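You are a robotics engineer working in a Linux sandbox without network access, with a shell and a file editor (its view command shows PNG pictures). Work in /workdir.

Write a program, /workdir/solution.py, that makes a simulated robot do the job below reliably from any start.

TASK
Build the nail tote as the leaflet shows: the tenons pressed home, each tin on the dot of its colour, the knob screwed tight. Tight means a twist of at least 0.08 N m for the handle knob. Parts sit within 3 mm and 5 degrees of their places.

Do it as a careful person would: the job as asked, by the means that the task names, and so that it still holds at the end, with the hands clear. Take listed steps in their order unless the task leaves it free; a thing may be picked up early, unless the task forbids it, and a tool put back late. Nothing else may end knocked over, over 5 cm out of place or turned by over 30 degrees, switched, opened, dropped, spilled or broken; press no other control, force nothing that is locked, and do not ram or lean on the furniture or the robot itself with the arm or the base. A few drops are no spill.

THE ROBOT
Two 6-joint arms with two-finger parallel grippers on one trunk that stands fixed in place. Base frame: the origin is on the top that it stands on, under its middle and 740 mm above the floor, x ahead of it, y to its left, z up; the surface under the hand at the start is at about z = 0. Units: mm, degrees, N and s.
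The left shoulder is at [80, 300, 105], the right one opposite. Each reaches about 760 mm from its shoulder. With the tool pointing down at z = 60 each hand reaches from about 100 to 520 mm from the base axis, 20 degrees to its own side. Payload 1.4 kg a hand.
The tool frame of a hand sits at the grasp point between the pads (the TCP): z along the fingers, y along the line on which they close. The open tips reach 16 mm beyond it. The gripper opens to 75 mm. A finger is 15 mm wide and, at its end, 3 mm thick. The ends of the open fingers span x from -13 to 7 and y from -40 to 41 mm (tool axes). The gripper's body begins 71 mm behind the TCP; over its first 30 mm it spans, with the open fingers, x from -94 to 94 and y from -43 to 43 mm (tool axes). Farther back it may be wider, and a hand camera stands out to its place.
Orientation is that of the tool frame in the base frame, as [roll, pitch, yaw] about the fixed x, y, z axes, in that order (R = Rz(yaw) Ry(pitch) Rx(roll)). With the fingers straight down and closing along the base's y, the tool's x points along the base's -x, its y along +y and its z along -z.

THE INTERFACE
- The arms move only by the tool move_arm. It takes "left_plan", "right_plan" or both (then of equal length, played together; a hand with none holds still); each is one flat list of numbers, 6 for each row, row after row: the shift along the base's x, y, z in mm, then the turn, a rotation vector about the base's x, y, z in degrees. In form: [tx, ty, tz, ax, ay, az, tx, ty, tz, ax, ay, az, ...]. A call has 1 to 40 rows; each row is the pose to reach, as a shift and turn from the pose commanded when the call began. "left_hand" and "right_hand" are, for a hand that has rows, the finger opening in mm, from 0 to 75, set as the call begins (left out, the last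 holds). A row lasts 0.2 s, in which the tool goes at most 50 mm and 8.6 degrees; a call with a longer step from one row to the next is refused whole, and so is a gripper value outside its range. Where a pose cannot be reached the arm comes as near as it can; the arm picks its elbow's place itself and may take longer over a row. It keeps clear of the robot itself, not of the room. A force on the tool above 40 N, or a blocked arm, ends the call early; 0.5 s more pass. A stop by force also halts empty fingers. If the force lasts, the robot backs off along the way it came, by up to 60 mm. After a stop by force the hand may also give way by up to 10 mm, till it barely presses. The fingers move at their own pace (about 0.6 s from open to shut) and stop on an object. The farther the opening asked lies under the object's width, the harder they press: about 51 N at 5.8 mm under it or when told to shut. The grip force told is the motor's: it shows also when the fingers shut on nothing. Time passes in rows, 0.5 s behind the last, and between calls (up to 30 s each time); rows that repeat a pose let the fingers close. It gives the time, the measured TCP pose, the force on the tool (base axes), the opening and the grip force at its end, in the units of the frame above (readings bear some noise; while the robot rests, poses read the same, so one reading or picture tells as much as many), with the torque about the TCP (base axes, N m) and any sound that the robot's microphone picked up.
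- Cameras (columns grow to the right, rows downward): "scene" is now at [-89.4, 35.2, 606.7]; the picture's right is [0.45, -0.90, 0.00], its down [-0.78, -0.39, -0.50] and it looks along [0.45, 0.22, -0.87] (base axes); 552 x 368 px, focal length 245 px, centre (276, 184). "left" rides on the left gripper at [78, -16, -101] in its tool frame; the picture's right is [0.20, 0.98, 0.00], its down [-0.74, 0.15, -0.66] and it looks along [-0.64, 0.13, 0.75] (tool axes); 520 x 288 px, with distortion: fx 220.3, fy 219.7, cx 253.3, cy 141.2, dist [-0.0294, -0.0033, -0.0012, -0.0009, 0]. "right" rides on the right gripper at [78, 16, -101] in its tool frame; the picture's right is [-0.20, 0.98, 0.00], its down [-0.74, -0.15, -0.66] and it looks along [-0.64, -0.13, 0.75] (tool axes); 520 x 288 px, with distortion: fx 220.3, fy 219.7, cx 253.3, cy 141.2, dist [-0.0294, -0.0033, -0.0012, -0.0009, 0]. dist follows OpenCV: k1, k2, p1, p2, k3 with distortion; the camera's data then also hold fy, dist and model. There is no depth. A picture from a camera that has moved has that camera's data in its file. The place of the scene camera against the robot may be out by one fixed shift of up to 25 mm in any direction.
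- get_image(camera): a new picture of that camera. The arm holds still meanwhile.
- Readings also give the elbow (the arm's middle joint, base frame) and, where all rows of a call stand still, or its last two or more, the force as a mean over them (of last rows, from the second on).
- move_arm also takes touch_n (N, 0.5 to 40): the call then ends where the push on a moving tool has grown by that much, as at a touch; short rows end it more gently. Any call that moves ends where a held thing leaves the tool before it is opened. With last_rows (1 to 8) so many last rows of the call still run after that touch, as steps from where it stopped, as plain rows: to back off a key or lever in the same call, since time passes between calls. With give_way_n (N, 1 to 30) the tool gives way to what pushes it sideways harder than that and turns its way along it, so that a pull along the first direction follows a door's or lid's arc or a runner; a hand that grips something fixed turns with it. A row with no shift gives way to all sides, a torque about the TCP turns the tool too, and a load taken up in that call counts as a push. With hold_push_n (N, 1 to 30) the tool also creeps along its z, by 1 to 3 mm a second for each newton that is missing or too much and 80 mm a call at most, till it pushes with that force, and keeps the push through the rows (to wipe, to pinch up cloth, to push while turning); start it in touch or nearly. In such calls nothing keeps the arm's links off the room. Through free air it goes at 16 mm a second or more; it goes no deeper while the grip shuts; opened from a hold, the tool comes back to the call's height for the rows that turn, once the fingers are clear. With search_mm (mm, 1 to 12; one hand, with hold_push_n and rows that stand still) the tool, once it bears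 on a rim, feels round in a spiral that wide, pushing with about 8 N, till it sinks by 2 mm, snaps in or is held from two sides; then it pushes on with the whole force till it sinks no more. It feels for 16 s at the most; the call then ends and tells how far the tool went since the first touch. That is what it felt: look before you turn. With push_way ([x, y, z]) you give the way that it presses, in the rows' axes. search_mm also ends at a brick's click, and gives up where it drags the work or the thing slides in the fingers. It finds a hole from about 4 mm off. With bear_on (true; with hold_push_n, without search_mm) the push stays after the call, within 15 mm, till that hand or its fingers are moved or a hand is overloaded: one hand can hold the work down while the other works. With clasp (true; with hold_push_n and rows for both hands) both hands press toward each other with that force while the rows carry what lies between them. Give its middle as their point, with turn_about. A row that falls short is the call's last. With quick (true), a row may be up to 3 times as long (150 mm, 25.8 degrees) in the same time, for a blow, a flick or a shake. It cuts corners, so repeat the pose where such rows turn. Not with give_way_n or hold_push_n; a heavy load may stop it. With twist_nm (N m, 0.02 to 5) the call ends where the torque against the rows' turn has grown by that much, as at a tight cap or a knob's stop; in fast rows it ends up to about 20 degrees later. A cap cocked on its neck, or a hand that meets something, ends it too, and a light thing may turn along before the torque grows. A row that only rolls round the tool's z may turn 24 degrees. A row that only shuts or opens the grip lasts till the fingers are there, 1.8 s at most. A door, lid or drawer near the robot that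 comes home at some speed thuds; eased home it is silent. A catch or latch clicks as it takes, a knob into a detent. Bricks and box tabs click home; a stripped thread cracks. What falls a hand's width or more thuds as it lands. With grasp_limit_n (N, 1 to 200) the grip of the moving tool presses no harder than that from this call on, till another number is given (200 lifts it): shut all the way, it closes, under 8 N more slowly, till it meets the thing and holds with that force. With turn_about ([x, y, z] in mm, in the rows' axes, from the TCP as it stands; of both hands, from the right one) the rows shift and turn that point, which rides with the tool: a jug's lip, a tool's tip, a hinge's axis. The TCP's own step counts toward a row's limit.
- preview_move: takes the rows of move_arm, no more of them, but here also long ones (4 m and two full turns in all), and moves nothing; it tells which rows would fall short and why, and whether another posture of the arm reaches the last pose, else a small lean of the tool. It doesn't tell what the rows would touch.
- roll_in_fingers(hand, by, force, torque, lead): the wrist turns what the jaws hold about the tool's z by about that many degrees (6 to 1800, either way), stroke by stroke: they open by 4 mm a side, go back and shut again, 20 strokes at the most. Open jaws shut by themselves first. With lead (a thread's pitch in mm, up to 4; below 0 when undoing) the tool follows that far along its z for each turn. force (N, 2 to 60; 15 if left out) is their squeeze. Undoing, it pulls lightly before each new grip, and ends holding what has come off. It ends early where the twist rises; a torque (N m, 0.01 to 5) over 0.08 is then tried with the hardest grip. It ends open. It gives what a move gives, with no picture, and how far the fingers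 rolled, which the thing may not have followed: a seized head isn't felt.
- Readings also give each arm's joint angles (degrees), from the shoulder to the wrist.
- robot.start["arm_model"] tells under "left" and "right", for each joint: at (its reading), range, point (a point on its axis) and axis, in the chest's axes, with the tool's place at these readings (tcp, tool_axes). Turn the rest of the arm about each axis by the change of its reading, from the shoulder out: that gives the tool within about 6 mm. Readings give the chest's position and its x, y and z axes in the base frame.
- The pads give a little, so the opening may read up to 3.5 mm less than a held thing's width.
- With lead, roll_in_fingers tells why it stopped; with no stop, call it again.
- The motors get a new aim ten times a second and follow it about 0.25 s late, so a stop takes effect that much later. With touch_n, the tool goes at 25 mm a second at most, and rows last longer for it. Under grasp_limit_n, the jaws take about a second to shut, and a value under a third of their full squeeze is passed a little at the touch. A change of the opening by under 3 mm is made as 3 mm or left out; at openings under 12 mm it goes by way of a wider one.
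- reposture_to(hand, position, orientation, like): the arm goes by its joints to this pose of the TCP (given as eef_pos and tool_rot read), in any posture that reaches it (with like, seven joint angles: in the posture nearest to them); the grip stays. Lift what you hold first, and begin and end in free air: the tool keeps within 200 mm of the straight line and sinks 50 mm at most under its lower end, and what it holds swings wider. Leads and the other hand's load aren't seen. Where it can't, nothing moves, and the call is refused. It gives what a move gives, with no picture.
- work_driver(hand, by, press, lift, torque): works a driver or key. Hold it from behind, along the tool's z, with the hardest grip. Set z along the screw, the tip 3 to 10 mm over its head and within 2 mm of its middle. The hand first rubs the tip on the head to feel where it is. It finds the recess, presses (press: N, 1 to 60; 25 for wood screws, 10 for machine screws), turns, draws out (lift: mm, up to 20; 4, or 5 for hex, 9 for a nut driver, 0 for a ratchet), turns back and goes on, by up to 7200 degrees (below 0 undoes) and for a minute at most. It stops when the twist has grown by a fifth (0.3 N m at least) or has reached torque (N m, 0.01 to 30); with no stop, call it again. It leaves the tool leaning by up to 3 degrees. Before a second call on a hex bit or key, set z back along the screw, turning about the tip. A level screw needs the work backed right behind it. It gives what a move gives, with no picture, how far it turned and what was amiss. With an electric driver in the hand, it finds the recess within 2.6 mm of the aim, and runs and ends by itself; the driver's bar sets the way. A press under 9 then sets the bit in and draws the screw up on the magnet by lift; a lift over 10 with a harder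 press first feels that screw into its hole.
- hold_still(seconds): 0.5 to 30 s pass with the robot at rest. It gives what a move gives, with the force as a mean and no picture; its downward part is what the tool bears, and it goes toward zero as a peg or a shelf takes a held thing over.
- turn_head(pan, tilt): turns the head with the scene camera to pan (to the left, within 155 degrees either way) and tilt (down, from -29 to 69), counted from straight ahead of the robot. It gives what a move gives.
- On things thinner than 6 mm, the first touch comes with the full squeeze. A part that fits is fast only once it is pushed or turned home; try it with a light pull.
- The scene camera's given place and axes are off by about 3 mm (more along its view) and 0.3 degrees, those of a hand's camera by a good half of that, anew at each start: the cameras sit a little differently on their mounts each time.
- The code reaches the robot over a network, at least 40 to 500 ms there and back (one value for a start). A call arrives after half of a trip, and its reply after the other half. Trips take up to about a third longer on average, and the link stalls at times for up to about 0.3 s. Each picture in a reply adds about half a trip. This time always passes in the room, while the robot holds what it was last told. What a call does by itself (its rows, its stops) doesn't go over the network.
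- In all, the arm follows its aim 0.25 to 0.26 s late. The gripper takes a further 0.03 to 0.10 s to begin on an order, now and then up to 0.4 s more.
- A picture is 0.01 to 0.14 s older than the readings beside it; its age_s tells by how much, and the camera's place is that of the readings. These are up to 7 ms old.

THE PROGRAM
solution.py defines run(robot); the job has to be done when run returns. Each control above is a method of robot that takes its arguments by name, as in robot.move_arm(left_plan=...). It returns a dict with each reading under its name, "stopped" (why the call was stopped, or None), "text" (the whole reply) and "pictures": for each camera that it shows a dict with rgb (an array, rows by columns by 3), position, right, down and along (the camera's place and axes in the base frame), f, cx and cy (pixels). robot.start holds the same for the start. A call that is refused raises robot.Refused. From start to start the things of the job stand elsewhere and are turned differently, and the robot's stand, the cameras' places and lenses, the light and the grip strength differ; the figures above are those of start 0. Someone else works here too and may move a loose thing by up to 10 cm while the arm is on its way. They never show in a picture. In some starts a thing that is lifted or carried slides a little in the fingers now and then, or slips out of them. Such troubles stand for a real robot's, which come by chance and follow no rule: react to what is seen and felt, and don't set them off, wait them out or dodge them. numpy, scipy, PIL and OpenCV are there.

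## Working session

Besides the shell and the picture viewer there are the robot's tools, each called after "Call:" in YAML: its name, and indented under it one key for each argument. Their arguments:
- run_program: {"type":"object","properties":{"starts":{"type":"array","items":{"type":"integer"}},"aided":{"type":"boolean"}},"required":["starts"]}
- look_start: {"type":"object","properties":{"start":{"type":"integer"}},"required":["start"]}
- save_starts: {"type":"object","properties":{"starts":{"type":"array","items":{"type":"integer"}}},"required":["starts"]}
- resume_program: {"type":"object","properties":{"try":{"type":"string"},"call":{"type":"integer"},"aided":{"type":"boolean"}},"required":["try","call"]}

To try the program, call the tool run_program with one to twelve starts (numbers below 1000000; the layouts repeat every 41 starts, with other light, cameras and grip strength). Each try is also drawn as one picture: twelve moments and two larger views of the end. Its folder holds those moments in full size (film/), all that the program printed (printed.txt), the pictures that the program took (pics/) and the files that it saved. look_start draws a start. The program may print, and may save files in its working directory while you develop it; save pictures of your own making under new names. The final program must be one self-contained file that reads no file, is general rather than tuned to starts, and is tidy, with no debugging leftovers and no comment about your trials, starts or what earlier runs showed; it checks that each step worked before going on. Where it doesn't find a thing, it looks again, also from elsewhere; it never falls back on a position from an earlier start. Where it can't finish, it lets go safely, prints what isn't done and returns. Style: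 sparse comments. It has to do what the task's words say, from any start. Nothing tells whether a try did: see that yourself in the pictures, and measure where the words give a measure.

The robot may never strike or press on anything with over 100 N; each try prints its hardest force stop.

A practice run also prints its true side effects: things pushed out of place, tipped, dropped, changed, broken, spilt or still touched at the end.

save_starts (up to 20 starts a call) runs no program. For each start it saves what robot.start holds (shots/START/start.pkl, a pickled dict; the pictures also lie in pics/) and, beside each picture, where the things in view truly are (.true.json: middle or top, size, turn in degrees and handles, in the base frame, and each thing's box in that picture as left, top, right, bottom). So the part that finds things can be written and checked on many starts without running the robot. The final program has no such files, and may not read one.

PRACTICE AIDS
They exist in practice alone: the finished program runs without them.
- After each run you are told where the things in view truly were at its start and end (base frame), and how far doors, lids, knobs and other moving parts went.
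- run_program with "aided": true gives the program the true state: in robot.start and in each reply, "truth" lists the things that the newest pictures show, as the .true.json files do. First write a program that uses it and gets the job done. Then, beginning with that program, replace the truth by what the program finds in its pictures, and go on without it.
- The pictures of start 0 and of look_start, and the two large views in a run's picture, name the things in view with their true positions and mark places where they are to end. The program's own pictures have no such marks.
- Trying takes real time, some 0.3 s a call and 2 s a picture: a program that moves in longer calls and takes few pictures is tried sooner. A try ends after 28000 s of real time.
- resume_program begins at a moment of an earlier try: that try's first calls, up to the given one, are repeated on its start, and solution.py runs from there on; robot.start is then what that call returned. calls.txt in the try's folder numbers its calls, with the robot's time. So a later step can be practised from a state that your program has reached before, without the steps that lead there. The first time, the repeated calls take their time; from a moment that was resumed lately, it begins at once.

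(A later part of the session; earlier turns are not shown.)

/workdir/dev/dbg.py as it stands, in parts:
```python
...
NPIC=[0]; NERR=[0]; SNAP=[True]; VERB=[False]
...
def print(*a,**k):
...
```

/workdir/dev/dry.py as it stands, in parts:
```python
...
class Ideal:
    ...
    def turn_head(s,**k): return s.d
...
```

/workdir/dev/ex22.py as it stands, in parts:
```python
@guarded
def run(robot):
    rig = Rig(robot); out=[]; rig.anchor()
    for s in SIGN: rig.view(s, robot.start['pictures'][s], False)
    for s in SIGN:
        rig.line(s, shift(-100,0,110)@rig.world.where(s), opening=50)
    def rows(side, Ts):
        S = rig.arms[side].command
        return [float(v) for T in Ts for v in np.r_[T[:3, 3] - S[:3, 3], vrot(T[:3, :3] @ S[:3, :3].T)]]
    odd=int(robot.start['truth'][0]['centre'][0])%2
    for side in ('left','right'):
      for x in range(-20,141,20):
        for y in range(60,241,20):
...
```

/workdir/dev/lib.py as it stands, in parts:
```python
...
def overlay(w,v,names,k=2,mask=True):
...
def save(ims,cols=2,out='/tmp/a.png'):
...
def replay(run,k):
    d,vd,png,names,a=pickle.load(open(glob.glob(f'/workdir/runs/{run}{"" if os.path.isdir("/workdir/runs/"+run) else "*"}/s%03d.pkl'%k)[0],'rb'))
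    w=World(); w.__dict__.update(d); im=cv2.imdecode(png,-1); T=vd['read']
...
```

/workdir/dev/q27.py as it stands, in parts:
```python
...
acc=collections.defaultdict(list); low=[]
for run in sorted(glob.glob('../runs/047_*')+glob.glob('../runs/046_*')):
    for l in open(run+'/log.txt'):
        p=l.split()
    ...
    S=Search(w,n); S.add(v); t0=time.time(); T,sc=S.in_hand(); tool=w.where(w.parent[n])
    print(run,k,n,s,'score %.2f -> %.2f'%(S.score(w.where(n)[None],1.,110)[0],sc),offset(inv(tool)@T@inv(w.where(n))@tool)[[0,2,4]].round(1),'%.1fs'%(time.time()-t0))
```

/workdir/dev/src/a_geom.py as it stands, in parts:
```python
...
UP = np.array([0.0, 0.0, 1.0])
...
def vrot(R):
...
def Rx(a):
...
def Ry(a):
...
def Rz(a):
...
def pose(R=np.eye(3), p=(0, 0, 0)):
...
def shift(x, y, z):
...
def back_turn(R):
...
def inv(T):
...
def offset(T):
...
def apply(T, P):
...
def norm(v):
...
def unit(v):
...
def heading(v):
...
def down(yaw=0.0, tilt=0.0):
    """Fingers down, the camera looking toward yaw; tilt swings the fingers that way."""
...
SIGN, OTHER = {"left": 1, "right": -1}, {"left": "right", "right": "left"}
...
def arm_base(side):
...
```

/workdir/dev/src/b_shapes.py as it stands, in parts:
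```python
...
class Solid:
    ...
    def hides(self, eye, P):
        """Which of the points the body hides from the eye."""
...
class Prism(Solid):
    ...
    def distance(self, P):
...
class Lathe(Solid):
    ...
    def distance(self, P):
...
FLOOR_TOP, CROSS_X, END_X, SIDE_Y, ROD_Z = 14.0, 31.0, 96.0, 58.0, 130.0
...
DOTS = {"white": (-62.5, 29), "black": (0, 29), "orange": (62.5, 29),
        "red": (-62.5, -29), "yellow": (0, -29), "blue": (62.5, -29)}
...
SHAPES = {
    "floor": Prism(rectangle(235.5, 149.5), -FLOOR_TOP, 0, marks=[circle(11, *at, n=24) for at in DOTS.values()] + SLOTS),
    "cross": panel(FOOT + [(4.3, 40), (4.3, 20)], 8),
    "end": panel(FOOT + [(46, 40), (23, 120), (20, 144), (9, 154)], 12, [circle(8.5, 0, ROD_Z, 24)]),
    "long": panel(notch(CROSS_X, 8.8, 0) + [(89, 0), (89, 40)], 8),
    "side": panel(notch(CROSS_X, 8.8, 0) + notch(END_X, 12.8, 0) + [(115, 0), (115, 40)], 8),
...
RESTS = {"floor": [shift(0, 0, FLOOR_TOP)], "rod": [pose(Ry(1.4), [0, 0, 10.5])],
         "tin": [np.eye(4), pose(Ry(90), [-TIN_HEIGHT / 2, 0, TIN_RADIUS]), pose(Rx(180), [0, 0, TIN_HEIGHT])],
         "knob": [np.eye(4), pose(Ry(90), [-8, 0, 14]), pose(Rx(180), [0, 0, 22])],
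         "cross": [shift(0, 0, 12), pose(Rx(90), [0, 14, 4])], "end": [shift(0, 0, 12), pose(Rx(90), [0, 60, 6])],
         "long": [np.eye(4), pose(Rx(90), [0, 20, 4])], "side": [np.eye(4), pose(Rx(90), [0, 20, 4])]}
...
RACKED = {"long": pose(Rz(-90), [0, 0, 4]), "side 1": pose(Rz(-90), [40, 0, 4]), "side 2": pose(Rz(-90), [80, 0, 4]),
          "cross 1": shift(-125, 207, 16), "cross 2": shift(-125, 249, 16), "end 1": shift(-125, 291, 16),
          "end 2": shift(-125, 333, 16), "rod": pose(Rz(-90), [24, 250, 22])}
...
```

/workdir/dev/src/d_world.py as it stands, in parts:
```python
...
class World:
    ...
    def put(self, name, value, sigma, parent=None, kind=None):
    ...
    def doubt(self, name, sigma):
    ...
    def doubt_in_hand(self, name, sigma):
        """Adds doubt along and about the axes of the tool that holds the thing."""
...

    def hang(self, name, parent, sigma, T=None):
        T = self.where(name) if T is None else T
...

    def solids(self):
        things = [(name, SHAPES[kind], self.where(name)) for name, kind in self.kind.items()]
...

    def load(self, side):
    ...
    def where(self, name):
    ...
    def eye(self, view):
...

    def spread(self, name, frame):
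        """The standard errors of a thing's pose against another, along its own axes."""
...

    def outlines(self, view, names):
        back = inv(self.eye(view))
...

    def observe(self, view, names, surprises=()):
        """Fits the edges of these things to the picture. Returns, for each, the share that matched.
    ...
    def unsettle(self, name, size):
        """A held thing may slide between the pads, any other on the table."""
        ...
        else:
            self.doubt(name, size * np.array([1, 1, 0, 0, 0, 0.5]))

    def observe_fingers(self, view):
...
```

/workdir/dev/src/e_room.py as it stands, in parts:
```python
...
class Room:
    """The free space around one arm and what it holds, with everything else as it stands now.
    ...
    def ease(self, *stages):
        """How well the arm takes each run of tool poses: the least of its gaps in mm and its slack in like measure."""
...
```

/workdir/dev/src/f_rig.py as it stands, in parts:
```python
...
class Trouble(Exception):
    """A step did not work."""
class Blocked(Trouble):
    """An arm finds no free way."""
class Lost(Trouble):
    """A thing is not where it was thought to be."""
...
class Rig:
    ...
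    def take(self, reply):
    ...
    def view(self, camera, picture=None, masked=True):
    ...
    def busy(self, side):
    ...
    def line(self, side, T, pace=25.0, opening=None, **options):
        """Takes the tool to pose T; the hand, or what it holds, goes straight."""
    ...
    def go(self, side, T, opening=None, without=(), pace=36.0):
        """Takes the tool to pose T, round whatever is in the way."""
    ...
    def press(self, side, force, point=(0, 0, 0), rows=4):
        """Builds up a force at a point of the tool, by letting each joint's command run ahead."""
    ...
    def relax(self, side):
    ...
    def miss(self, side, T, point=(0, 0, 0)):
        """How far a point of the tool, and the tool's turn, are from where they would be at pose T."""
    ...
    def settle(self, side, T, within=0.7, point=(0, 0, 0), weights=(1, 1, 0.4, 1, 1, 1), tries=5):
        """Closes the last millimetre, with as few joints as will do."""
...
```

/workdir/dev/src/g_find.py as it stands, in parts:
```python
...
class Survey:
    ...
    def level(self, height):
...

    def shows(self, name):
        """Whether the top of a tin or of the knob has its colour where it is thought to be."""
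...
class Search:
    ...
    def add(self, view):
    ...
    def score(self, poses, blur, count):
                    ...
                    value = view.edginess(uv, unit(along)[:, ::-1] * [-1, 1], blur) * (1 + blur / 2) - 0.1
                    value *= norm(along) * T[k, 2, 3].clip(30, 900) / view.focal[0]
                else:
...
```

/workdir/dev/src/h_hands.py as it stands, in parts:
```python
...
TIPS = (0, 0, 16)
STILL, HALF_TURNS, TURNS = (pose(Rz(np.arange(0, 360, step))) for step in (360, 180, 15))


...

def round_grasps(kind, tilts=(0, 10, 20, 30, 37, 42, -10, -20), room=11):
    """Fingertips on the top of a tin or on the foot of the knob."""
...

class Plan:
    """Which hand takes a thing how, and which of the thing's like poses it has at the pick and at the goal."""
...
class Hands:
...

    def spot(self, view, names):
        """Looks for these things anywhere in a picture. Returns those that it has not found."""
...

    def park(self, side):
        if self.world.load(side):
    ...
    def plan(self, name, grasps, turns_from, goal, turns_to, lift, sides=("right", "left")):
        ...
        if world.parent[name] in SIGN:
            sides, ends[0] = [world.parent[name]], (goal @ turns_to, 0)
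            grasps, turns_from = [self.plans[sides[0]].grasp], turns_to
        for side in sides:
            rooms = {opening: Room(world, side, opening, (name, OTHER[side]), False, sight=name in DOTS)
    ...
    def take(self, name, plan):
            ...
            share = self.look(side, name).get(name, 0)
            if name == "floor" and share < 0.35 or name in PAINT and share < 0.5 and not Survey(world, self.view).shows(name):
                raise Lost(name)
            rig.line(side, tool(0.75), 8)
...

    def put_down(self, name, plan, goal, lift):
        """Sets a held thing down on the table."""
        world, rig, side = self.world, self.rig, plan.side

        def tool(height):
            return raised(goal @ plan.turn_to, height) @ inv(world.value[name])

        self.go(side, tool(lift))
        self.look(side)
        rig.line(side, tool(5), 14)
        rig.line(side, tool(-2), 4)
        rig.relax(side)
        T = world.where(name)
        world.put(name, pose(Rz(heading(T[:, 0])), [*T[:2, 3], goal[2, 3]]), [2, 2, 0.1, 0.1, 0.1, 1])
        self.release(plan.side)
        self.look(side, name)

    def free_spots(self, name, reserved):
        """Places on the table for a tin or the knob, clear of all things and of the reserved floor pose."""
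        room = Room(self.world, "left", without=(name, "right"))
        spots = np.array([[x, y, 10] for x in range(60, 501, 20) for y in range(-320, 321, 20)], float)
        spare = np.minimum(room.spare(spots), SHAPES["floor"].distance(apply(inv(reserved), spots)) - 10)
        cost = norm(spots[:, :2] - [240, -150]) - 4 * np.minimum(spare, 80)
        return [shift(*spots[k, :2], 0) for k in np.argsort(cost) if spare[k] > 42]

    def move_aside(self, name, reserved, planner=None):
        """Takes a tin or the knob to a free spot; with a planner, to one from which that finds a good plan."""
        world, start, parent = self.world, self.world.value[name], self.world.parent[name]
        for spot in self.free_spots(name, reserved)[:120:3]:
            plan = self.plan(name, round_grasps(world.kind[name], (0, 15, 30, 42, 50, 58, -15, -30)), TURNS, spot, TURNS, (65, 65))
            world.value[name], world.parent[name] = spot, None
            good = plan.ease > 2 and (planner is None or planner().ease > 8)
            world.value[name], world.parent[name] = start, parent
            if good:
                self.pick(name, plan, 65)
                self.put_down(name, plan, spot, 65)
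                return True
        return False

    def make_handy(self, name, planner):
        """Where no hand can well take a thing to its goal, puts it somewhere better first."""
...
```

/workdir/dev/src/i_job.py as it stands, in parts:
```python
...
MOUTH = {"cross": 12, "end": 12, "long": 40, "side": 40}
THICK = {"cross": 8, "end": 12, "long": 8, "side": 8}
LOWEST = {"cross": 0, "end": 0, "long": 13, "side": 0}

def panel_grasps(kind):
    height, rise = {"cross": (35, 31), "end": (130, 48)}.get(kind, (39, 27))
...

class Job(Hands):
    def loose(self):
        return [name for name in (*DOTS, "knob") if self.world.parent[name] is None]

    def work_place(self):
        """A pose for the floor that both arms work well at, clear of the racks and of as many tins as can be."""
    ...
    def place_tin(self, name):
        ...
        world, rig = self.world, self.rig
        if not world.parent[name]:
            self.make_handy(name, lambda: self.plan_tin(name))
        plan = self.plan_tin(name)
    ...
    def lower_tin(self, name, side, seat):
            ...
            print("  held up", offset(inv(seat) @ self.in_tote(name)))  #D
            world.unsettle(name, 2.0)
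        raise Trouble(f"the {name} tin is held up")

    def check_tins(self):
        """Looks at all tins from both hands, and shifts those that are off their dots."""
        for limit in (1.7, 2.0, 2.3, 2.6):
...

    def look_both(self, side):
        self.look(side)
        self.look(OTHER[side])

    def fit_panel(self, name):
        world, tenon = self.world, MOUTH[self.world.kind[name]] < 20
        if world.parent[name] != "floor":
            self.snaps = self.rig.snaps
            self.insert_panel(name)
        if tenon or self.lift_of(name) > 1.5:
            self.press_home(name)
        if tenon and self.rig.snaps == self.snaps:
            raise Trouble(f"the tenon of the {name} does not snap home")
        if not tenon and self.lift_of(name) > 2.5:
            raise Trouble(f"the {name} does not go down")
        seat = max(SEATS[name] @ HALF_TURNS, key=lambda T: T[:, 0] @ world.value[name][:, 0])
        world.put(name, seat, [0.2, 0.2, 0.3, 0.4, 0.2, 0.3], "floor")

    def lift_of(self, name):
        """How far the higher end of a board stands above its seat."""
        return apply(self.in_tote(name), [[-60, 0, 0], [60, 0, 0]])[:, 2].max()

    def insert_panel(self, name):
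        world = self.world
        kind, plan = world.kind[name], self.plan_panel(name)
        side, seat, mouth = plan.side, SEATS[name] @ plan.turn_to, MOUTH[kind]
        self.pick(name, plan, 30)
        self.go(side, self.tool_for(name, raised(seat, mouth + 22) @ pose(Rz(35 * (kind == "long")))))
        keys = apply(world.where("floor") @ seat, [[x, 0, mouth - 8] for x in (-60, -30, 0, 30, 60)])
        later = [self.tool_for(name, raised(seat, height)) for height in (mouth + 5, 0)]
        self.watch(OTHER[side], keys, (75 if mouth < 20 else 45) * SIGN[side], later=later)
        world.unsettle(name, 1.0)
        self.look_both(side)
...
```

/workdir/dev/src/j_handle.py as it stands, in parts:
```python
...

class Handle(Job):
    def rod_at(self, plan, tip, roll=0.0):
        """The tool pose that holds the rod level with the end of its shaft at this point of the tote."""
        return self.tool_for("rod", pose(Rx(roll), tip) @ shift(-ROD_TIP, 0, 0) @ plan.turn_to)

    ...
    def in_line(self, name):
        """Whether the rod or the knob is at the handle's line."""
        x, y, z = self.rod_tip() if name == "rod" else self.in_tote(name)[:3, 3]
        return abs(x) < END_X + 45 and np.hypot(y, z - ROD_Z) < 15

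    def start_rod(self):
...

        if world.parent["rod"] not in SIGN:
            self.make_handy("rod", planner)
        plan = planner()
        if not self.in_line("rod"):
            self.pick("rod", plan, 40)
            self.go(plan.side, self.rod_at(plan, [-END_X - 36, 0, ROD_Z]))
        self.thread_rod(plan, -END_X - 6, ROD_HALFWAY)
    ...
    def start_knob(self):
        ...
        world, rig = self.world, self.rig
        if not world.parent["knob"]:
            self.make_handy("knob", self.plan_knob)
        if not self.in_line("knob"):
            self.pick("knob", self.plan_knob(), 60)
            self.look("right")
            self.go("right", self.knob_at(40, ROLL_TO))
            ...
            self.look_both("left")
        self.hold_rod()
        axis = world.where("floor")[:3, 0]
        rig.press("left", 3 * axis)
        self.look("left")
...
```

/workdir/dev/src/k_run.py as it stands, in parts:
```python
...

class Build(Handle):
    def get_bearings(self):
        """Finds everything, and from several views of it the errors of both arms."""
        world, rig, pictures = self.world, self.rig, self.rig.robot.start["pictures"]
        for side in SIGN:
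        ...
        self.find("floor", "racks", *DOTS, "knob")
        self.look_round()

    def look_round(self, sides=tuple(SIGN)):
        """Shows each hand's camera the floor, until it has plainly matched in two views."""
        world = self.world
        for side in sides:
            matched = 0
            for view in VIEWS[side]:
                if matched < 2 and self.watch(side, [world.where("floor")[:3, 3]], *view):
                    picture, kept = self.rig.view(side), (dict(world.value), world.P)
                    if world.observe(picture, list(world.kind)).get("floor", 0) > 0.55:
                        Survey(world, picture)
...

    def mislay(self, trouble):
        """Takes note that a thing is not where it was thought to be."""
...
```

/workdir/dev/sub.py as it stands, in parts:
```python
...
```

View /tmp/a.png

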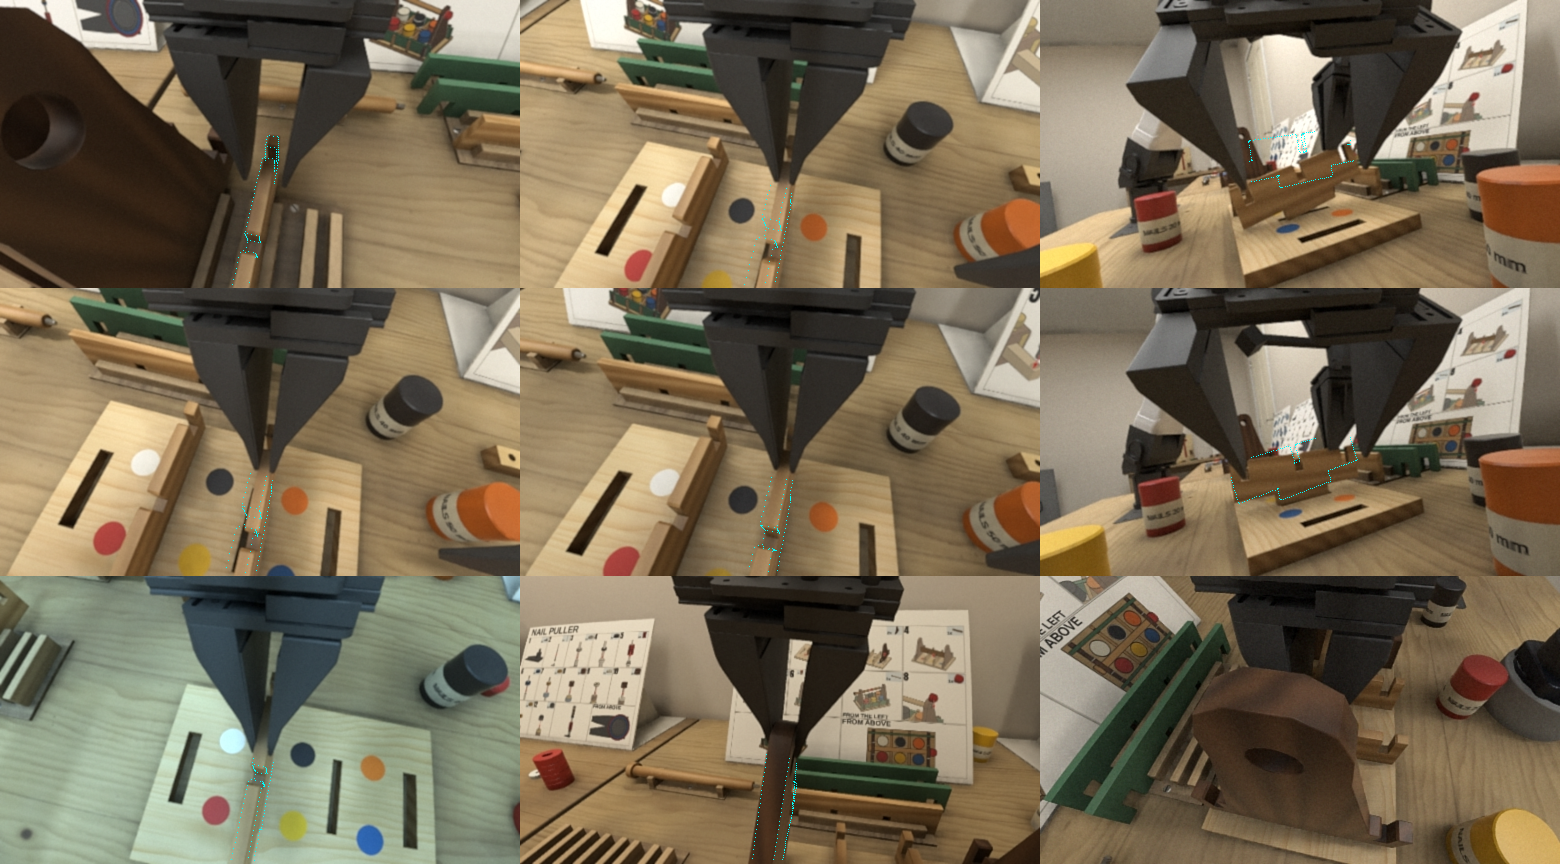

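```bash
cd /workdir/dev; cat > q29.py <<'E'
from lib import *
import collections
acc=collections.defaultdict(list); low=[]
for run in sorted(glob.glob('../runs/047_*')+glob.glob('../runs/046_*')):
    prev=None
    for l in open(run+'/log.txt'):
        p=l.split()
        if p[:1]==['see'] and p[2] in 'lr' and prev and prev[2] in 'lr' and prev[2]!=p[2]:
            d=pickle.load(open(run+'/s%03d.pkl'%int(p[1]),'rb'))[0]; d0=pickle.load(open(run+'/s%03d.pkl'%int(prev[1]),'rb'))[0]; sh=dict(zip(p[3::2],map(float,p[4::2])))
            for n,par in d['parent'].items():
                if par in SIGN and par[0]==prev[2] and all(abs(d['joints'][s]-d0['joints'][s]).max()<.05 for s in SIGN):
                    s=sh.get(n.replace(' ',''),0); acc[d['kind'][n]].append(s)
                    if s<.35: low.append((os.path.basename(run),int(p[1]),n,s))
        prev=p if p[:1]==['see'] else None
for k,v in acc.items(): print(k,len(v),np.percentile(v,[1,5,10,25,50,90]))
print(len(low))
for run,k,n,s in low[::max(1,len(low)//40)]:
    w,v,names,a=replay(run,k); w.tone=getattr(w,'tone',{})
    S=Search(w,n); S.add(v); S.add(replay(run,k-1)[1]); T,sc=S.in_hand(); tool=w.where(w.parent[n])
    print(run,k,n,s,'score %.2f -> %.2f'%(S.score(w.where(n)[None],1.,110)[0],sc),offset(inv(tool)@T@inv(w.where(n))@tool)[[0,2,4]].round(1))
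E
python3 q29.py 2>&1 | tail -60
```

```text
numpy/_core/fromnumeric.py:3860: RuntimeWarning: Mean of empty slice.
  return _methods._mean(a, axis=axis, dtype=dtype,
numpy/_core/_methods.py:136: RuntimeWarning: invalid value encountered in divide
  ret = um.true_divide(
cross 85 [0.14 0.16 0.19 0.44 0.54 0.65]
end 80 [0.18 0.21 0.39 0.57 0.64 0.71]
long 40 [0.35 0.37 0.45 0.52 0.59 0.68]
side 83 [0.34 0.37 0.38 0.47 0.53 0.62]
rod 286 [0.   0.   0.   0.42 0.53 0.65]
85
046_start0 181 rod 0 score -1.75 -> -1.35 [-10.5 -22.3 -20.3]
046_start0 187 rod 0 score -1.64 -> -1.35 [-28.9  12.2  24.4]
046_start1 172 rod 0 score -1.74 -> -1.33 [  9.  -40.3 -22.3]
046_start1 178 rod 0 score -1.69 -> -1.37 [-24.7   0.4  16.6]
046_start1 197 rod 0 score -1.62 -> -1.32 [-26.4 -15.5  22.7]
046_start1 218 rod 0 score -1.67 -> -1.33 [-27.7 -14.7  17.9]
046_start1 237 rod 0 score -1.62 -> -1.31 [-34.8 -13.3  17.2]
046_start1 256 rod 0 score -1.63 -> -1.32 [-24.5 -14.   18. ]
046_start1 279 rod 0 score -1.67 -> -1.30 [-40.4  -8.3  20.2]
046_start10 163 rod 0 score -1.73 -> -1.31 [-34.5  -9.   26.6]
046_start2 147 rod 0 score -0.04 -> -0.04 [ 1.9 -0.6 -1.8]
046_start2 159 rod 0 score -1.69 -> -1.36 [  9.4 -19.4 -22.1]
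046_start2 165 rod 0 score -1.75 -> -1.32 [-34.3   6.2  28.5]
046_start20 69 end 2 0.21 score -0.00 -> 0.27 [ 8.9 18.7  2.5]
046_start20 73 end 2 0.22 score -0.05 -> 0.23 [16.3 14.8 11.2]
046_start20 81 end 2 0.2 score -0.02 -> 0.18 [11.3  8.   2. ]
046_start20 113 side 2 0.32 score 0.32 -> 0.34 [ 2.  -0.4 -0.2]
046_start20 213 rod 0 score -1.76 -> -1.21 [-35.9  -5.5  27.5]
046_start22 158 rod 0 score -1.67 -> -1.33 [ 10.7 -18.6 -25.9]
046_start22 177 rod 0 score -1.66 -> -1.33 [ 13.6 -26.8 -26.3]
046_start22 196 rod 0 score -1.64 -> -1.31 [  9.9 -14.8 -25.9]
046_start22 215 rod 0 score -1.70 -> -1.34 [  9.1 -14.4 -25.6]
046_start5 162 rod 0.33 score 0.07 -> 0.12 [-0.2 -0.1  2.4]
046_start5 172 rod 0 score -1.70 -> -1.31 [-30.  -17.9  25.1]
046_start6 34 cross 1 0.15 score 0.10 -> 0.34 [  3.1   9.2 -15.2]
047_start12 55 cross 2 0.16 score -0.04 -> 0.25 [  4.9  24.5 -10.2]
047_start12 59 cross 2 0.17 score -0.03 -> 0.21 [-2.2 24.3  3. ]
047_start12 63 cross 2 0.16 score 0.03 -> 0.17 [-2.3 16.2 12.8]
047_start12 67 cross 2 0.16 score 0.04 -> 0.19 [-2.3 15.6  8.2]
047_start13 166 rod 0 score -1.70 -> -1.28 [-33.9  -3.3  25.1]
047_start14 168 rod 0 score -0.06 -> -0.04 [-31.4   3.8   2.5]
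047_start14 184 rod 0 score -1.72 -> -1.39 [-30.6  -7.9  17.8]
047_start15 44 cross 1 0.29 score 0.30 -> 0.34 [-2.6 -1.3  3.4]
047_start15 157 rod 0 score -0.06 -> -0.05 [  6.3 -15.8 -28.4]
047_start15 173 rod 0 score -1.61 -> -1.29 [-32.2 -11.8  19.1]
047_start16 58 cross 1 0.34 score 0.21 -> 0.36 [-5.1 -0.6 -0.1]
047_start16 181 rod 0 score -0.05 -> -0.04 [  3.  -11.4 -19.5]
047_start16 201 rod 0 score -1.65 -> -1.47 [-39.1   2.9  16.8]
047_start17 174 rod 0 score -1.85 -> -1.38 [-29.4  -2.3  26.7]
047_start3 162 rod 0 score -1.72 -> -1.29 [-29.5 -13.6  22.9]
047_start8 32 cross 1 0.21 score 0.18 -> 0.28 [-4.5 -2.4  1.4]
047_start8 155 rod 0 score -0.03 -> -0.03 [-41.2   1.5   0. ]
047_start8 171 rod 0 score -1.61 -> -1.36 [-33.9  -5.6  21.2]
```

```bash
cd /workdir/dev; python3 - <<'E'
from sub import *
sub('g_','value *= norm(along) * T[k, 2, 3].clip(30, 900) / view.focal[0]','value *= np.minimum(norm(along) * T[k, 2, 3].clip(30, 900) / view.focal[0], 1.3)')
E
cat > q30.py <<'E'
from lib import *
import sys
ims=[]
for a in sys.argv[1:]:
    run,k,n=a.split(':'); n=n.replace('_',' '); k=int(k); w,v,names,_=replay(run,k); v0=replay(run,k-1)[1]
    S=Search(w,n); S.add(v); S.add(v0); T,sc=S.in_hand(); tool=w.where(w.parent[n]); w.put(n,inv(tool)@T,np.zeros(6),w.parent[n]); w.doubt_in_hand(n,[2,.3,2,.5,2,.5])
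    print(sc,w.observe(v,[n]),w.observe(v0,[n]))
    ims+=[overlay(w,v,[n],1,False),overlay(w,v0,[n],1,False)]
save(ims,3)
E
python3 q30.py 047_start12:55:cross_2 046_start6:34:cross_1 046_start20:73:end_2
```

```text
0.25352376660889325 {'cross 2': np.float64(0.510584688272741)} {}
0.3400584341012238 {'cross 1': np.float64(0.6118393638088597)} {'cross 1': np.float64(0.48842950590495593)}
0.233884641383386 {'end 2': np.float64(0.5252615730221512)} {'end 2': np.float64(0.5077224722598208)}
```

View /tmp/a.png

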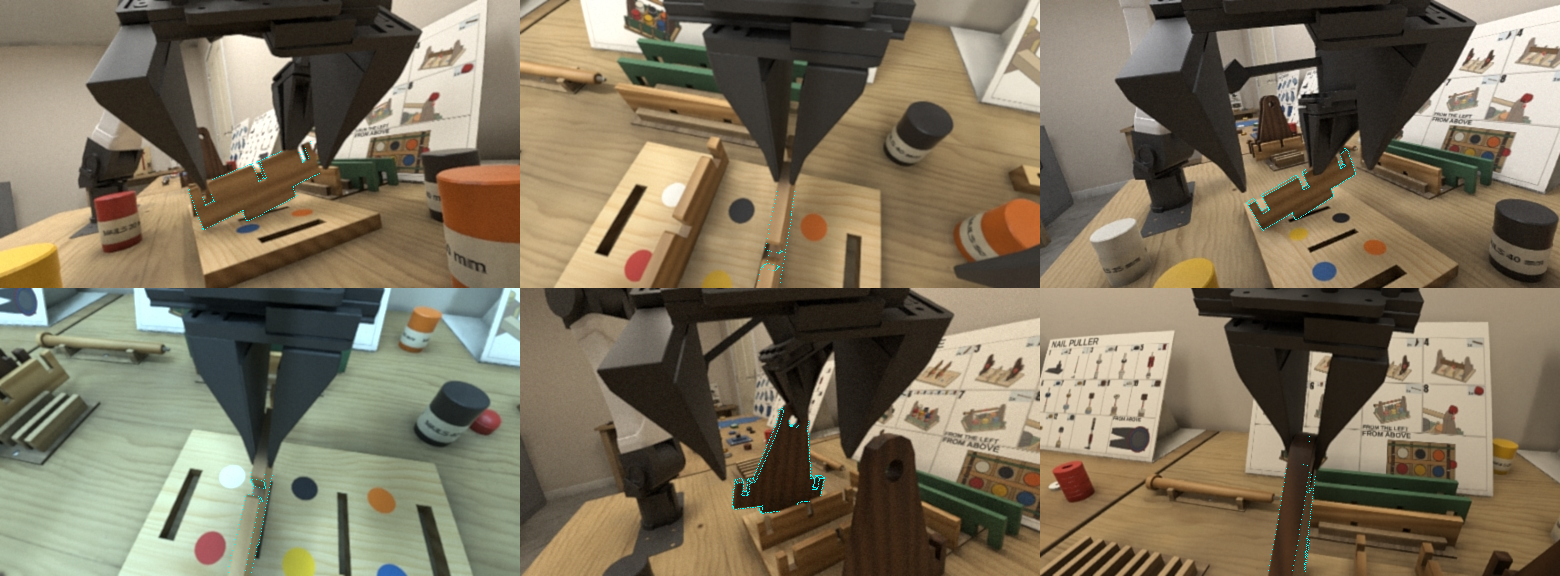

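```bash
cd /workdir/dev; python3 - <<'E'
from sub import *
# --- world: unused helpers out, table-wise doubt
cut('d_','    def hang(self','    def solids','')
cut('d_','    def spread(self','    def outlines','')
sub('d_','''        else:
            self.doubt(name, size * np.array([1, 1, 0, 0, 0, 0.5]))''','''        elif self.upright(name):
            self.doubt(name, size * np.array([1, 1, 0, 0, 0, 0.5]))
        else:
            self.doubt(name, size * np.array([1, 1, 1, 0.4, 0.4, 0.4]))

    def upright(self, name):
        return self.where(name)[2, 2] > 0.995

    def lay(self, name, T, sigma):
        """Takes a thing to rest at about this pose. A round one gets its y axis level."""
        shape, rest = SHAPES[self.kind[name]], RESTS[self.kind[name]][0]
        if isinstance(shape, Lathe):
            axis = (T @ shape.frame)[:3, 2]
            T = pose(Rz(heading(axis)) @ Ry(heading(np.array([axis[2], norm(axis[:2])]))), T[:3, 3]) @ shape.back
        if T[2, 2] > 0.997 and abs(T[2, 3] - rest[2, 3]) < 3:
            self.put(name, pose(Rz(heading(T[:, 0])), [*T[:2, 3], 0]) @ rest, [sigma, sigma, 0.1, 0.1, 0.1, sigma / 2])
        else:
            self.put(name, T, [sigma] * 3 + [sigma / 2] * 3)''')

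# --- hands
sub('h_','''STILL, HALF_TURNS, TURNS = (pose(Rz(np.arange(0, 360, step))) for step in (360, 180, 15))
''','''PADS = np.array([-1.5, 0, 9])
STILL, HALF_TURNS, TURNS = (pose(Rz(np.arange(0, 360, step))) for step in (360, 180, 15))
LEANS = pose(Rx(np.arange(-36, 37, 12)))
LIKE_POSES = {"floor": STILL, "tin": TURNS, "knob": TURNS, "rod": LEANS}
THICK = {"cross": 8, "end": 12, "long": 8, "side": 8}
''')
cut('h_','def round_grasps','class Plan','''def overreach(tilt):
    """How far the fingertips reach below the middle of the pads."""
    return 7 * np.cos(np.radians(tilt)) + 6 * abs(np.sin(np.radians(tilt)))


def round_grasps(kind, tilts=(0, 10, 20, 30, 37, 42, -10, -20), room=11):
    """Fingertips on the top of a tin or on the foot of the knob; steeply tilted ones take a tin by its middle."""
    out = []
    for tilt in tilts:
        height = overreach(tilt) + (43.5 if kind == "tin" else 3)
        if not -35 < tilt < 55:
            height = 36 if kind == "tin" else 10
        out.append(Grasp(down(0, tilt), UP * height - down(0, tilt) @ PADS, 40 if kind == "tin" else 28, (room, 4.5), 30,
                         min(abs(tilt), 60) / 15))
    return out


def panel_grasps(kind):
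    """Fingers on both faces, from above."""
    height, rise = {"cross": (35, 31), "end": (130, 48)}.get(kind, (39, 27))
    places = {"cross": (-20, 20, -40, 40, 46), "end": (0,), "long": (-50, -55, -60), "side": (-12, -6, 0, 8, -55, -70)}
    return [Grasp(down(0, tilt), [x, 0, height], THICK[kind], (6.5, 6.5), rise, abs(tilt) / 12 + abs(x) / 20)
            for x in places[kind] for tilt in (0, 8, 15, 22, 30, 40, -8, -15)]


def edge_grasps(kind):
    """Fingers on the edges of a panel's neck or tooth, slanting, so that it can be taken lying and set down standing."""
    places = {"end": [(0, 131, 43.3, 7, 0), (0, 106, 54, 7, 6)], "cross": [(x, 34, 49.3, 2.6, 0) for x in (-29, 29)]}
    out = []
    for (x, z, width, room, cost), tilt in itertools.product(places.get(kind, ()), (-42, -50, -70, -90, 45, 55, 70, 90)):
        R = down(90, tilt)
        y = -np.sign(tilt) * (overreach(90 - abs(tilt)) + 2 - THICK[kind] / 2)
        out.append(Grasp(R, [x, y, z] - R @ PADS, width, (room, room), 26, cost + abs(tilt) / 45))
    return out


def rod_grasps(*places):
    """Fingers across the rod, at places given as (x, yaw), the best first."""
    return [Grasp(down(yaw, tilt), [x, 0, 0] - down(yaw, tilt) @ [-1.5, 0, 6], 16, (8, 8), 28, 2 * k + abs(tilt) / 15)
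            for k, (x, yaw) in enumerate(places) for tilt in (0, 10, 20, 30, -10)]


def all_grasps(kind):
    if kind in THICK:
        return panel_grasps(kind) + edge_grasps(kind)
    if kind == "rod":
        return rod_grasps((0, 0), (0, 180), (-40, 0), (40, 180))
    return round_grasps(kind, (0, 15, 30, 42, 50, 56, 62, 75, 90, 130, -15, -30, -42, -48, -70, -90, -130))


''')
cut('i_','THICK = {','LOWEST','')
cut('i_','def panel_grasps','class Job','')
cut('j_','LEANS = ','class Handle','\n\n')
cut('i_','    def look_both','    def fit_panel','')
sub('h_','''    def spot(self, view, names):''','''    def look_both(self, side):
        """Looks from both hands. If what one holds does not match, it is sought anew between the pads."""
        world, name = self.world, self.world.load(side)
        self.look(side)
        own = self.view
        if self.look(OTHER[side]).get(name, 0) > 0.35 or not name:
            return
        search, before = Search(world, name), world.value[name]
        for view in (own, self.view):
            search.add(view)
        T, score = search.in_hand()
        if score > max(0.15, search.score(world.where(name)[None], 1.0, 110)[0] + 0.08):
            world.put(name, inv(world.where(side)) @ T, np.zeros(6), side)
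            world.doubt_in_hand(name, [2, 0.3, 2, 0.5, 2, 0.5])
            for view in (self.view, own):
                world.observe(view, [name])
            slid = offset(world.value[name] @ inv(before))
            print(">> slid", name, slid, round(score, 2))  #D
            if max(norm(slid[:3]), norm(slid[3:])) > 7:
                raise Trouble(f"the {name} has slid in the fingers")

    def inspect(self, side):
        """Has the other hand look at what this one holds."""
        world, name = self.world, self.world.load(side)
        if not self.rig.busy(OTHER[side]):
            keys = apply(world.where(name), SHAPES[world.kind[name]].corners * 0.6 + SHAPES[world.kind[name]].corners.mean(0) * 0.4)
            across = world.where(side)[:3, 1]
            toward = unit(keys.mean(0) - arm_base(OTHER[side]))
            if self.watch(OTHER[side], keys, heading(toward + across * np.sign(across @ toward)), 40):
                self.look_both(side)

    def spot(self, view, names):''')
sub('h_','''    def park(self, side):''','''    def hunt(self, name, near, seeds):
        """Finds a thing that has fallen or been moved, however it lies: until two views in a row agree on it."""
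        world, rig, search = self.world, self.rig, Search(self.world, name)
        world.put(name, shift(0, 0, -500), np.zeros(6))
        rig.take(rig.robot.turn_head(pan=float(np.clip(heading(near + [80, 0, 0]), -60, 60)), tilt=58))
        self.look("scene")
        search.add(self.view)
        if name == "floor" or name in PAINT:
            survey = Survey(world, self.view)
            seeds = seeds + [(survey.floor() if name == "floor" else survey.round_thing(name))[0]]
        T, score = search.at_rest(near, np.array(seeds))
        sides = sorted((side for side in SIGN if not world.load(side)), key=lambda side: norm(arm_base(side) - T[:3, 3]))
        for (turn, tilt), side in itertools.product(((0, 10), (45, 30), (-45, 30), (0, 45)), sides):
            world.lay(name, T, 4)
            middle = apply(T, search.shape.corners.mean(0))
            key = middle if score > 0.25 else near * [1, 1, 0]
            if self.watch(side, [key], heading(key - arm_base(side)) + turn, tilt, 230 if score > 0.25 else 300):
                self.look(side, *self.loose())
                search.add(self.view)
                seeds = seeds + [T]
                T, score = search.at_rest(near, np.array(seeds))
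                world.lay(name, T, 3)
                share = world.observe(self.view, [name]).get(name, 0)
                self.park(side)
                moved = norm(apply(T, search.shape.corners.mean(0)) - middle)
                print("  hunt", name, side, round(score, 2), round(share, 2), round(moved, 1), offset(T))  #D
                if len(search.views) > 2 and score > 0.25 and moved < 6 and share > 0.35:
                    return
        raise Lost(name)

    def loose(self):
        return [name for name in self.world.kind if not self.world.parent[name] and name not in ("floor", *self.missing)]

    def park(self, side):''')
cut('i_','    def loose(self):','    def work_place','')
sub('h_','''            sides, ends[0] = [world.parent[name]], (goal @ turns_to, 0)
            grasps, turns_from = [self.plans[sides[0]].grasp], turns_to''','''            sides, ends[0] = [world.parent[name]], (goal @ turns_to, 0)
            grasps, turns_from = [self.plans[sides[0]].grasp], turns_to
            grasps[0].G = inv(world.value[name])''')
sub('h_','''            if name == "floor" and share < 0.35 or name in PAINT and share < 0.5 and not Survey(world, self.view).shows(name):
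                raise Lost(name)''','''            if share < 0.5 and not Survey(world, self.view).shows(name) if name in PAINT else share < 0.35 * (name == "floor"):
                raise Lost(name)''')
cut('h_','    def put_down',None,'''    def put_down(self, name, plan, goal, lift):
        """Sets a held thing down on the table."""
        world, rig, side, rest = self.world, self.rig, plan.side, goal @ plan.turn_to

        def tool(height):
            return raised(rest, height) @ inv(world.value[name])

        self.go(side, tool(lift))
        if world.kind[name] in THICK or abs(plan.grasp.G[2, 2]) < 0.8:
            self.inspect(side)
        self.look(side)
        rig.line(side, tool(5), 14)
        if world.kind[name] in THICK:
            rig.settle(side, tool(5), 0.8, world.value[name][:3, 3], (0.05, 0.05, 0.2, 1, 1, 0.1))
        rig.line(side, tool(-2), 4)
        rig.relax(side)
        T = world.where(name)
        print("  put", name, offset(inv(rest) @ T))  #D
        turn = pose(Rz(vrot(T[:3, :3] @ rest[:3, :3].T)[2]), [*T[:2, 3], rest[2, 3]])
        world.put(name, turn @ pose(rest[:3, :3]), [0.1] * 6)
        world.unsettle(name, 2.0)
        self.release(side)
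        self.look(side, name)

    def free_spots(self, name, reserved, rest):
        """Places on the table, clear of all things and of the reserved floor pose, each with the turns that fit there."""
        room, kind = Room(self.world, "left", without=(name, "right")), self.world.kind[name]

        def spare(P):
            return np.minimum(room.spare(P), SHAPES["floor"].distance(apply(inv(reserved), P)) - 10)

        spots = np.array([[x, y, 10] for x in range(60, 501, 20) for y in range(-320, 321, 20)], float)
        gaps = spare(spots)
        home = [240, -150] if name in PAINT else self.world.where(name)[:2, 3] * 0.5 + [130, 0]
        turns = TURNS @ RESTS[kind][rest]
        if rest:
            turns = np.r_[turns, turns @ HALF_TURNS[1]]
        for k in [k for k in np.argsort(norm(spots[:, :2] - home) - 4 * np.minimum(gaps, 80)) if gaps[k] > 42][:150:3]:
            spot = shift(*spots[k, :2], 0)
            P = SHAPES[kind].bulk @ back_turn(turns[:, :3, :3]) + (spot @ turns)[:, None, :3, 3]
            fits = spare(P.reshape(-1, 3)).reshape(len(turns), -1).min(1) > 15
            if fits.any():
                yield spot, turns[fits]

    def move_aside(self, name, reserved, planner=None, need=8, rest=0):
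        """Takes a thing to a free spot; with a planner, to one from which that finds a plan of such ease."""
        world, kind, start, parent = self.world, self.world.kind[name], self.world.value[name], self.world.parent[name]
        like, here = LIKE_POSES.get(kind, HALF_TURNS), world.where(name)
        grasps = [g for g in all_grasps(kind) if parent in SIGN or self.plan(name, [g], like, here, like, (65, 65)).ease > 1]
        for spot, turns in self.free_spots(name, reserved, rest) if grasps else ():
            plan = self.plan(name, grasps, like, spot, turns, (65, 65))
            if plan.ease > 1:
                world.value[name], world.parent[name] = spot @ plan.turn_to, None
                good = planner is None or planner().ease > need
                world.value[name], world.parent[name] = start, parent
                if good:
                    print("  aside", name, plan.side, round(plan.ease, 1), offset(plan.grasp.G), offset(spot @ plan.turn_to))  #D
                    self.pick(name, plan, 65)
                    self.put_down(name, plan, spot, 65)
                    return True
        return False

    def make_handy(self, name, planner, need=6):
        """Where no hand can well take a thing to its goal, stands it somewhere better, if need be lying in between."""
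        world, kind, floor = self.world, self.world.kind[name], self.world.where("floor")

        def standing():
            spot = shift(*world.where(name)[:2, 3], 0)
            return self.plan(name, all_grasps(kind), LIKE_POSES.get(kind, HALF_TURNS), spot, TURNS @ RESTS[kind][0], (65, 65))

        if planner().ease < (0 if world.parent[name] in SIGN else need) and not self.move_aside(name, floor, planner, need + 2):
            if not world.upright(name) and len(RESTS[kind]) > 1 and self.move_aside(name, floor, standing, 4, 1):
                self.move_aside(name, floor, planner, need + 2)


''')
sub('i_','''        if not world.parent[name]:
            self.make_handy(name, lambda: self.plan_tin(name))''','''        if world.parent[name] != "floor":
            self.make_handy(name, lambda: self.plan_tin(name))''')
sub('i_','''            world.unsettle(name, 2.0)
        raise Trouble(f"the {name} tin is held up")''','''            world.unsettle(name, 2.0)
            if tried % 2:
                rig.line(side, self.tool_for(name, raised(seat, 68)), 12)
                self.inspect(side)
        raise Trouble(f"the {name} tin is held up")''')
sub('i_','''        self.look(side)
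        for _ in range(5):
            rig.line(side, self.tool_for(name, raised(seat, 47)), 8)''','''        self.look(side)
        for tried in range(5):
            rig.line(side, self.tool_for(name, raised(seat, 47)), 8)''')
sub('i_','''        world = self.world
        kind, plan = world.kind[name], self.plan_panel(name)
        side, seat, mouth = plan.side, SEATS[name] @ plan.turn_to, MOUTH[kind]
        self.pick(name, plan, 30)''','''        world = self.world
        self.make_handy(name, lambda: self.plan_panel(name), 0)
        kind, plan = world.kind[name], self.plan_panel(name)
        if plan.ease < 0:
            raise Blocked(f"no hand can bring the {name} to its place")
        side, seat, mouth = plan.side, SEATS[name] @ plan.turn_to, MOUTH[kind]
        self.pick(name, plan, 30 if world.parent[name] else 50)''')
sub('j_','''        if world.parent["rod"] not in SIGN:
            self.make_handy("rod", planner)
''','''        if not self.in_line("rod"):
            self.make_handy("rod", planner, 2)
''')
sub('j_','''        if not world.parent["knob"]:
            self.make_handy("knob", self.plan_knob)
        if not self.in_line("knob"):
''','''        if not self.in_line("knob"):
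            self.make_handy("knob", self.plan_knob)
''')
cut('k_','    def mislay','VIEWS = ','''    def mislay(self, name):
        """Takes note that a thing is not where it was thought to be."""
        world = self.world
        if name not in self.missing:
            print(">> LOST", name, world.parent[name], "t", self.rig.reply["clock"], offset(world.where(name)))  #D
            seats = [world.where("floor") @ SEATS[name]] if name in SEATS else []
            racked = [world.where("racks") @ RACKED[name]] if name in RACKED else []
            self.missing[name] = world.where(name)[:3, 3], [world.where(name), *seats, *racked]
            world.put(name, shift(0, 0, -500), np.zeros(6))

    def free_hands(self):
        """Hands that carry nothing let go of what they grip and get out of the way."""
        world, rig = self.world, self.rig
        if self.knob_started and world.load("left") == "rod":
            self.leave_rod()
        for side in ("right", "left"):
            if not world.load(side):
                if side == "right" and self.knob_started and norm(rig.miss(side, self.knob_at(0, 0), self.knob_face())[:3]) < 25:
                    self.leave_knob()
                elif rig.busy(side):
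                    self.release(side)
                self.park(side)

    def recover(self):
        """After a trouble: looks at what the hands hold and at all loose things, and finds what is missing."""
        world = self.world
        self.free_hands()
        if "floor" not in self.missing:
            self.look("scene")
            survey = Survey(world, self.view)
            for name in self.loose():
                if name in PAINT and not survey.hidden(name) and not survey.shows(name):
                    self.mislay(name)
        for name, (near, seeds) in list(self.missing.items()):
            self.hunt(name, near, seeds)
            del self.missing[name]
            report(self, name)  #D

    def steps(self):
        yield "finding the parts", self.get_bearings
        yield "floor", self.set_floor
        for name in SEATS:
            yield name, functools.partial(self.fit_panel, name)
        for name in DOTS:
            yield name + " tin", functools.partial(self.set_tin, name)
        yield "tins on their dots", self.check_tins
        yield "rod", self.fit_rod
        yield "knob", self.fit_knob

    def attempt(self, step, tries=12):
        for tried in range(tries):
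            try:
                if tried and self.oriented:
                    self.recover()
                return step()
            except (Trouble, self.rig.robot.Refused) as trouble:
                print("  TROUBLE", str(trouble)[:70], NPIC[0], [(t.name, t.lineno) for t in traceback.extract_tb(trouble.__traceback__)][1:5])  #D
                if isinstance(trouble, Lost):
                    self.mislay(trouble.name)
                if tried == tries - 1:
                    raise

    def withdraw(self):
        """Lets go safely: what a hand holds is stood on the table or lowered onto what is under it."""
        world, rig = self.world, self.rig
        for side in ("right", "left"):
            name = world.load(side)
            with contextlib.suppress(Exception):
                if name and name != "floor" and not self.in_line(name):
                    self.move_aside(name, world.where("floor"))
            with contextlib.suppress(Exception):
                if world.load(side) and not self.in_line(name):
                    height = apply(world.where(name), SHAPES[world.kind[name]].bulk)[:, 2].min()
                    rig.line(side, raised(world.where(side), -height), 5, touch_n=6)
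            with contextlib.suppress(Exception):
                if world.load(side):
                    world.put(name, world.where(name), np.ones(6))
                    self.release(side)
        with contextlib.suppress(Exception):
            self.free_hands()


''')
sub('k_','''        self.look_round()

''','''        self.look_round()
        self.oriented = True

''')
sub('k_','''class Build(Handle):
''','''class Build(Handle):
    oriented = False

''')
sub('j_','''class Handle(Job):
''','''class Handle(Job):
    knob_started = False

''')
sub('j_','''        self.hold_rod()
        axis = world.where("floor")[:3, 0]
        rig.press("left", 3 * axis)''','''        self.knob_started = True
        self.hold_rod()
        axis = world.where("floor")[:3, 0]
        rig.press("left", 3 * axis)''')
sub('j_','''        """Whether the rod or the knob is at the handle's line."""
        x, y, z = self.rod_tip() if name == "rod" else self.in_tote(name)[:3, 3]
        return abs(x) < END_X + 45 and np.hypot(y, z - ROD_Z) < 15''','''        """Whether this is the rod or the knob, and at the handle's line."""
        x, y, z = self.rod_tip() if name == "rod" else self.in_tote(name)[:3, 3]
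        return name in ("rod", "knob") and abs(x) < END_X + 45 and np.hypot(y, z - ROD_Z) < 15''')
sub('g_','''    def shows(self, name):''','''    def hidden(self, name):
        top = apply(self.world.where(name), [[0, 0, SHAPES[self.world.kind[name]].box[1, 2]]])
        return any(solid.hides(apply(inv(T), self.eye[:3, 3]), apply(inv(T), top))[0] for _, solid, T in self.world.solids())

    def shows(self, name):''')
open('src/k_run.py','a').write('''def run(robot):
    job = Build(robot)
    steps = list(job.steps())
    try:
        while steps:
            job.attempt(steps[0][1])
            steps.pop(0)
    except Exception as trouble:
        print(f"Stopped: {trouble}. Not done:", ", ".join(label for label, _ in steps))
    job.withdraw()
''')
E
grep -n "in PAINT" src/*.py; tail -22 src/k_run.py
```

```text
src/h_hands.py:177:        if name == "floor" or name in PAINT:
src/h_hands.py:287:            if share < 0.5 and not Survey(world, self.view).shows(name) if name in PAINT else share < 0.35 * (name == "floor"):
src/h_hands.py:358:        home = [240, -150] if name in PAINT else self.world.where(name)[:2, 3] * 0.5 + [130, 0]
src/k_run.py:65:                if name in PAINT and not survey.hidden(name) and not survey.shows(name):
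                    height = apply(world.where(name), SHAPES[world.kind[name]].bulk)[:, 2].min()
                    rig.line(side, raised(world.where(side), -height), 5, touch_n=6)
                if world.load(side):
                    world.put(name, world.where(name), np.ones(6))
                    self.release(side)
            self.free_hands()


VIEWS = {"left": ((-40, 10, 230), (0, 30, 200), (-20, 20, 280), (-60, 30, 200), (10, 10, 240)),
         "right": ((75, 35, 260), (45, 20, 220), (60, 25, 300), (30, 35, 220), (80, 20, 230))}
def run(robot):
    job = Build(robot)
    steps = list(job.steps())
    try:
        while steps:
            job.attempt(steps[0][1])
            steps.pop(0)
    except Exception as trouble:
        print(f"Stopped: {trouble}. Not done:", ", ".join(label for label, _ in steps))
    job.withdraw()
```

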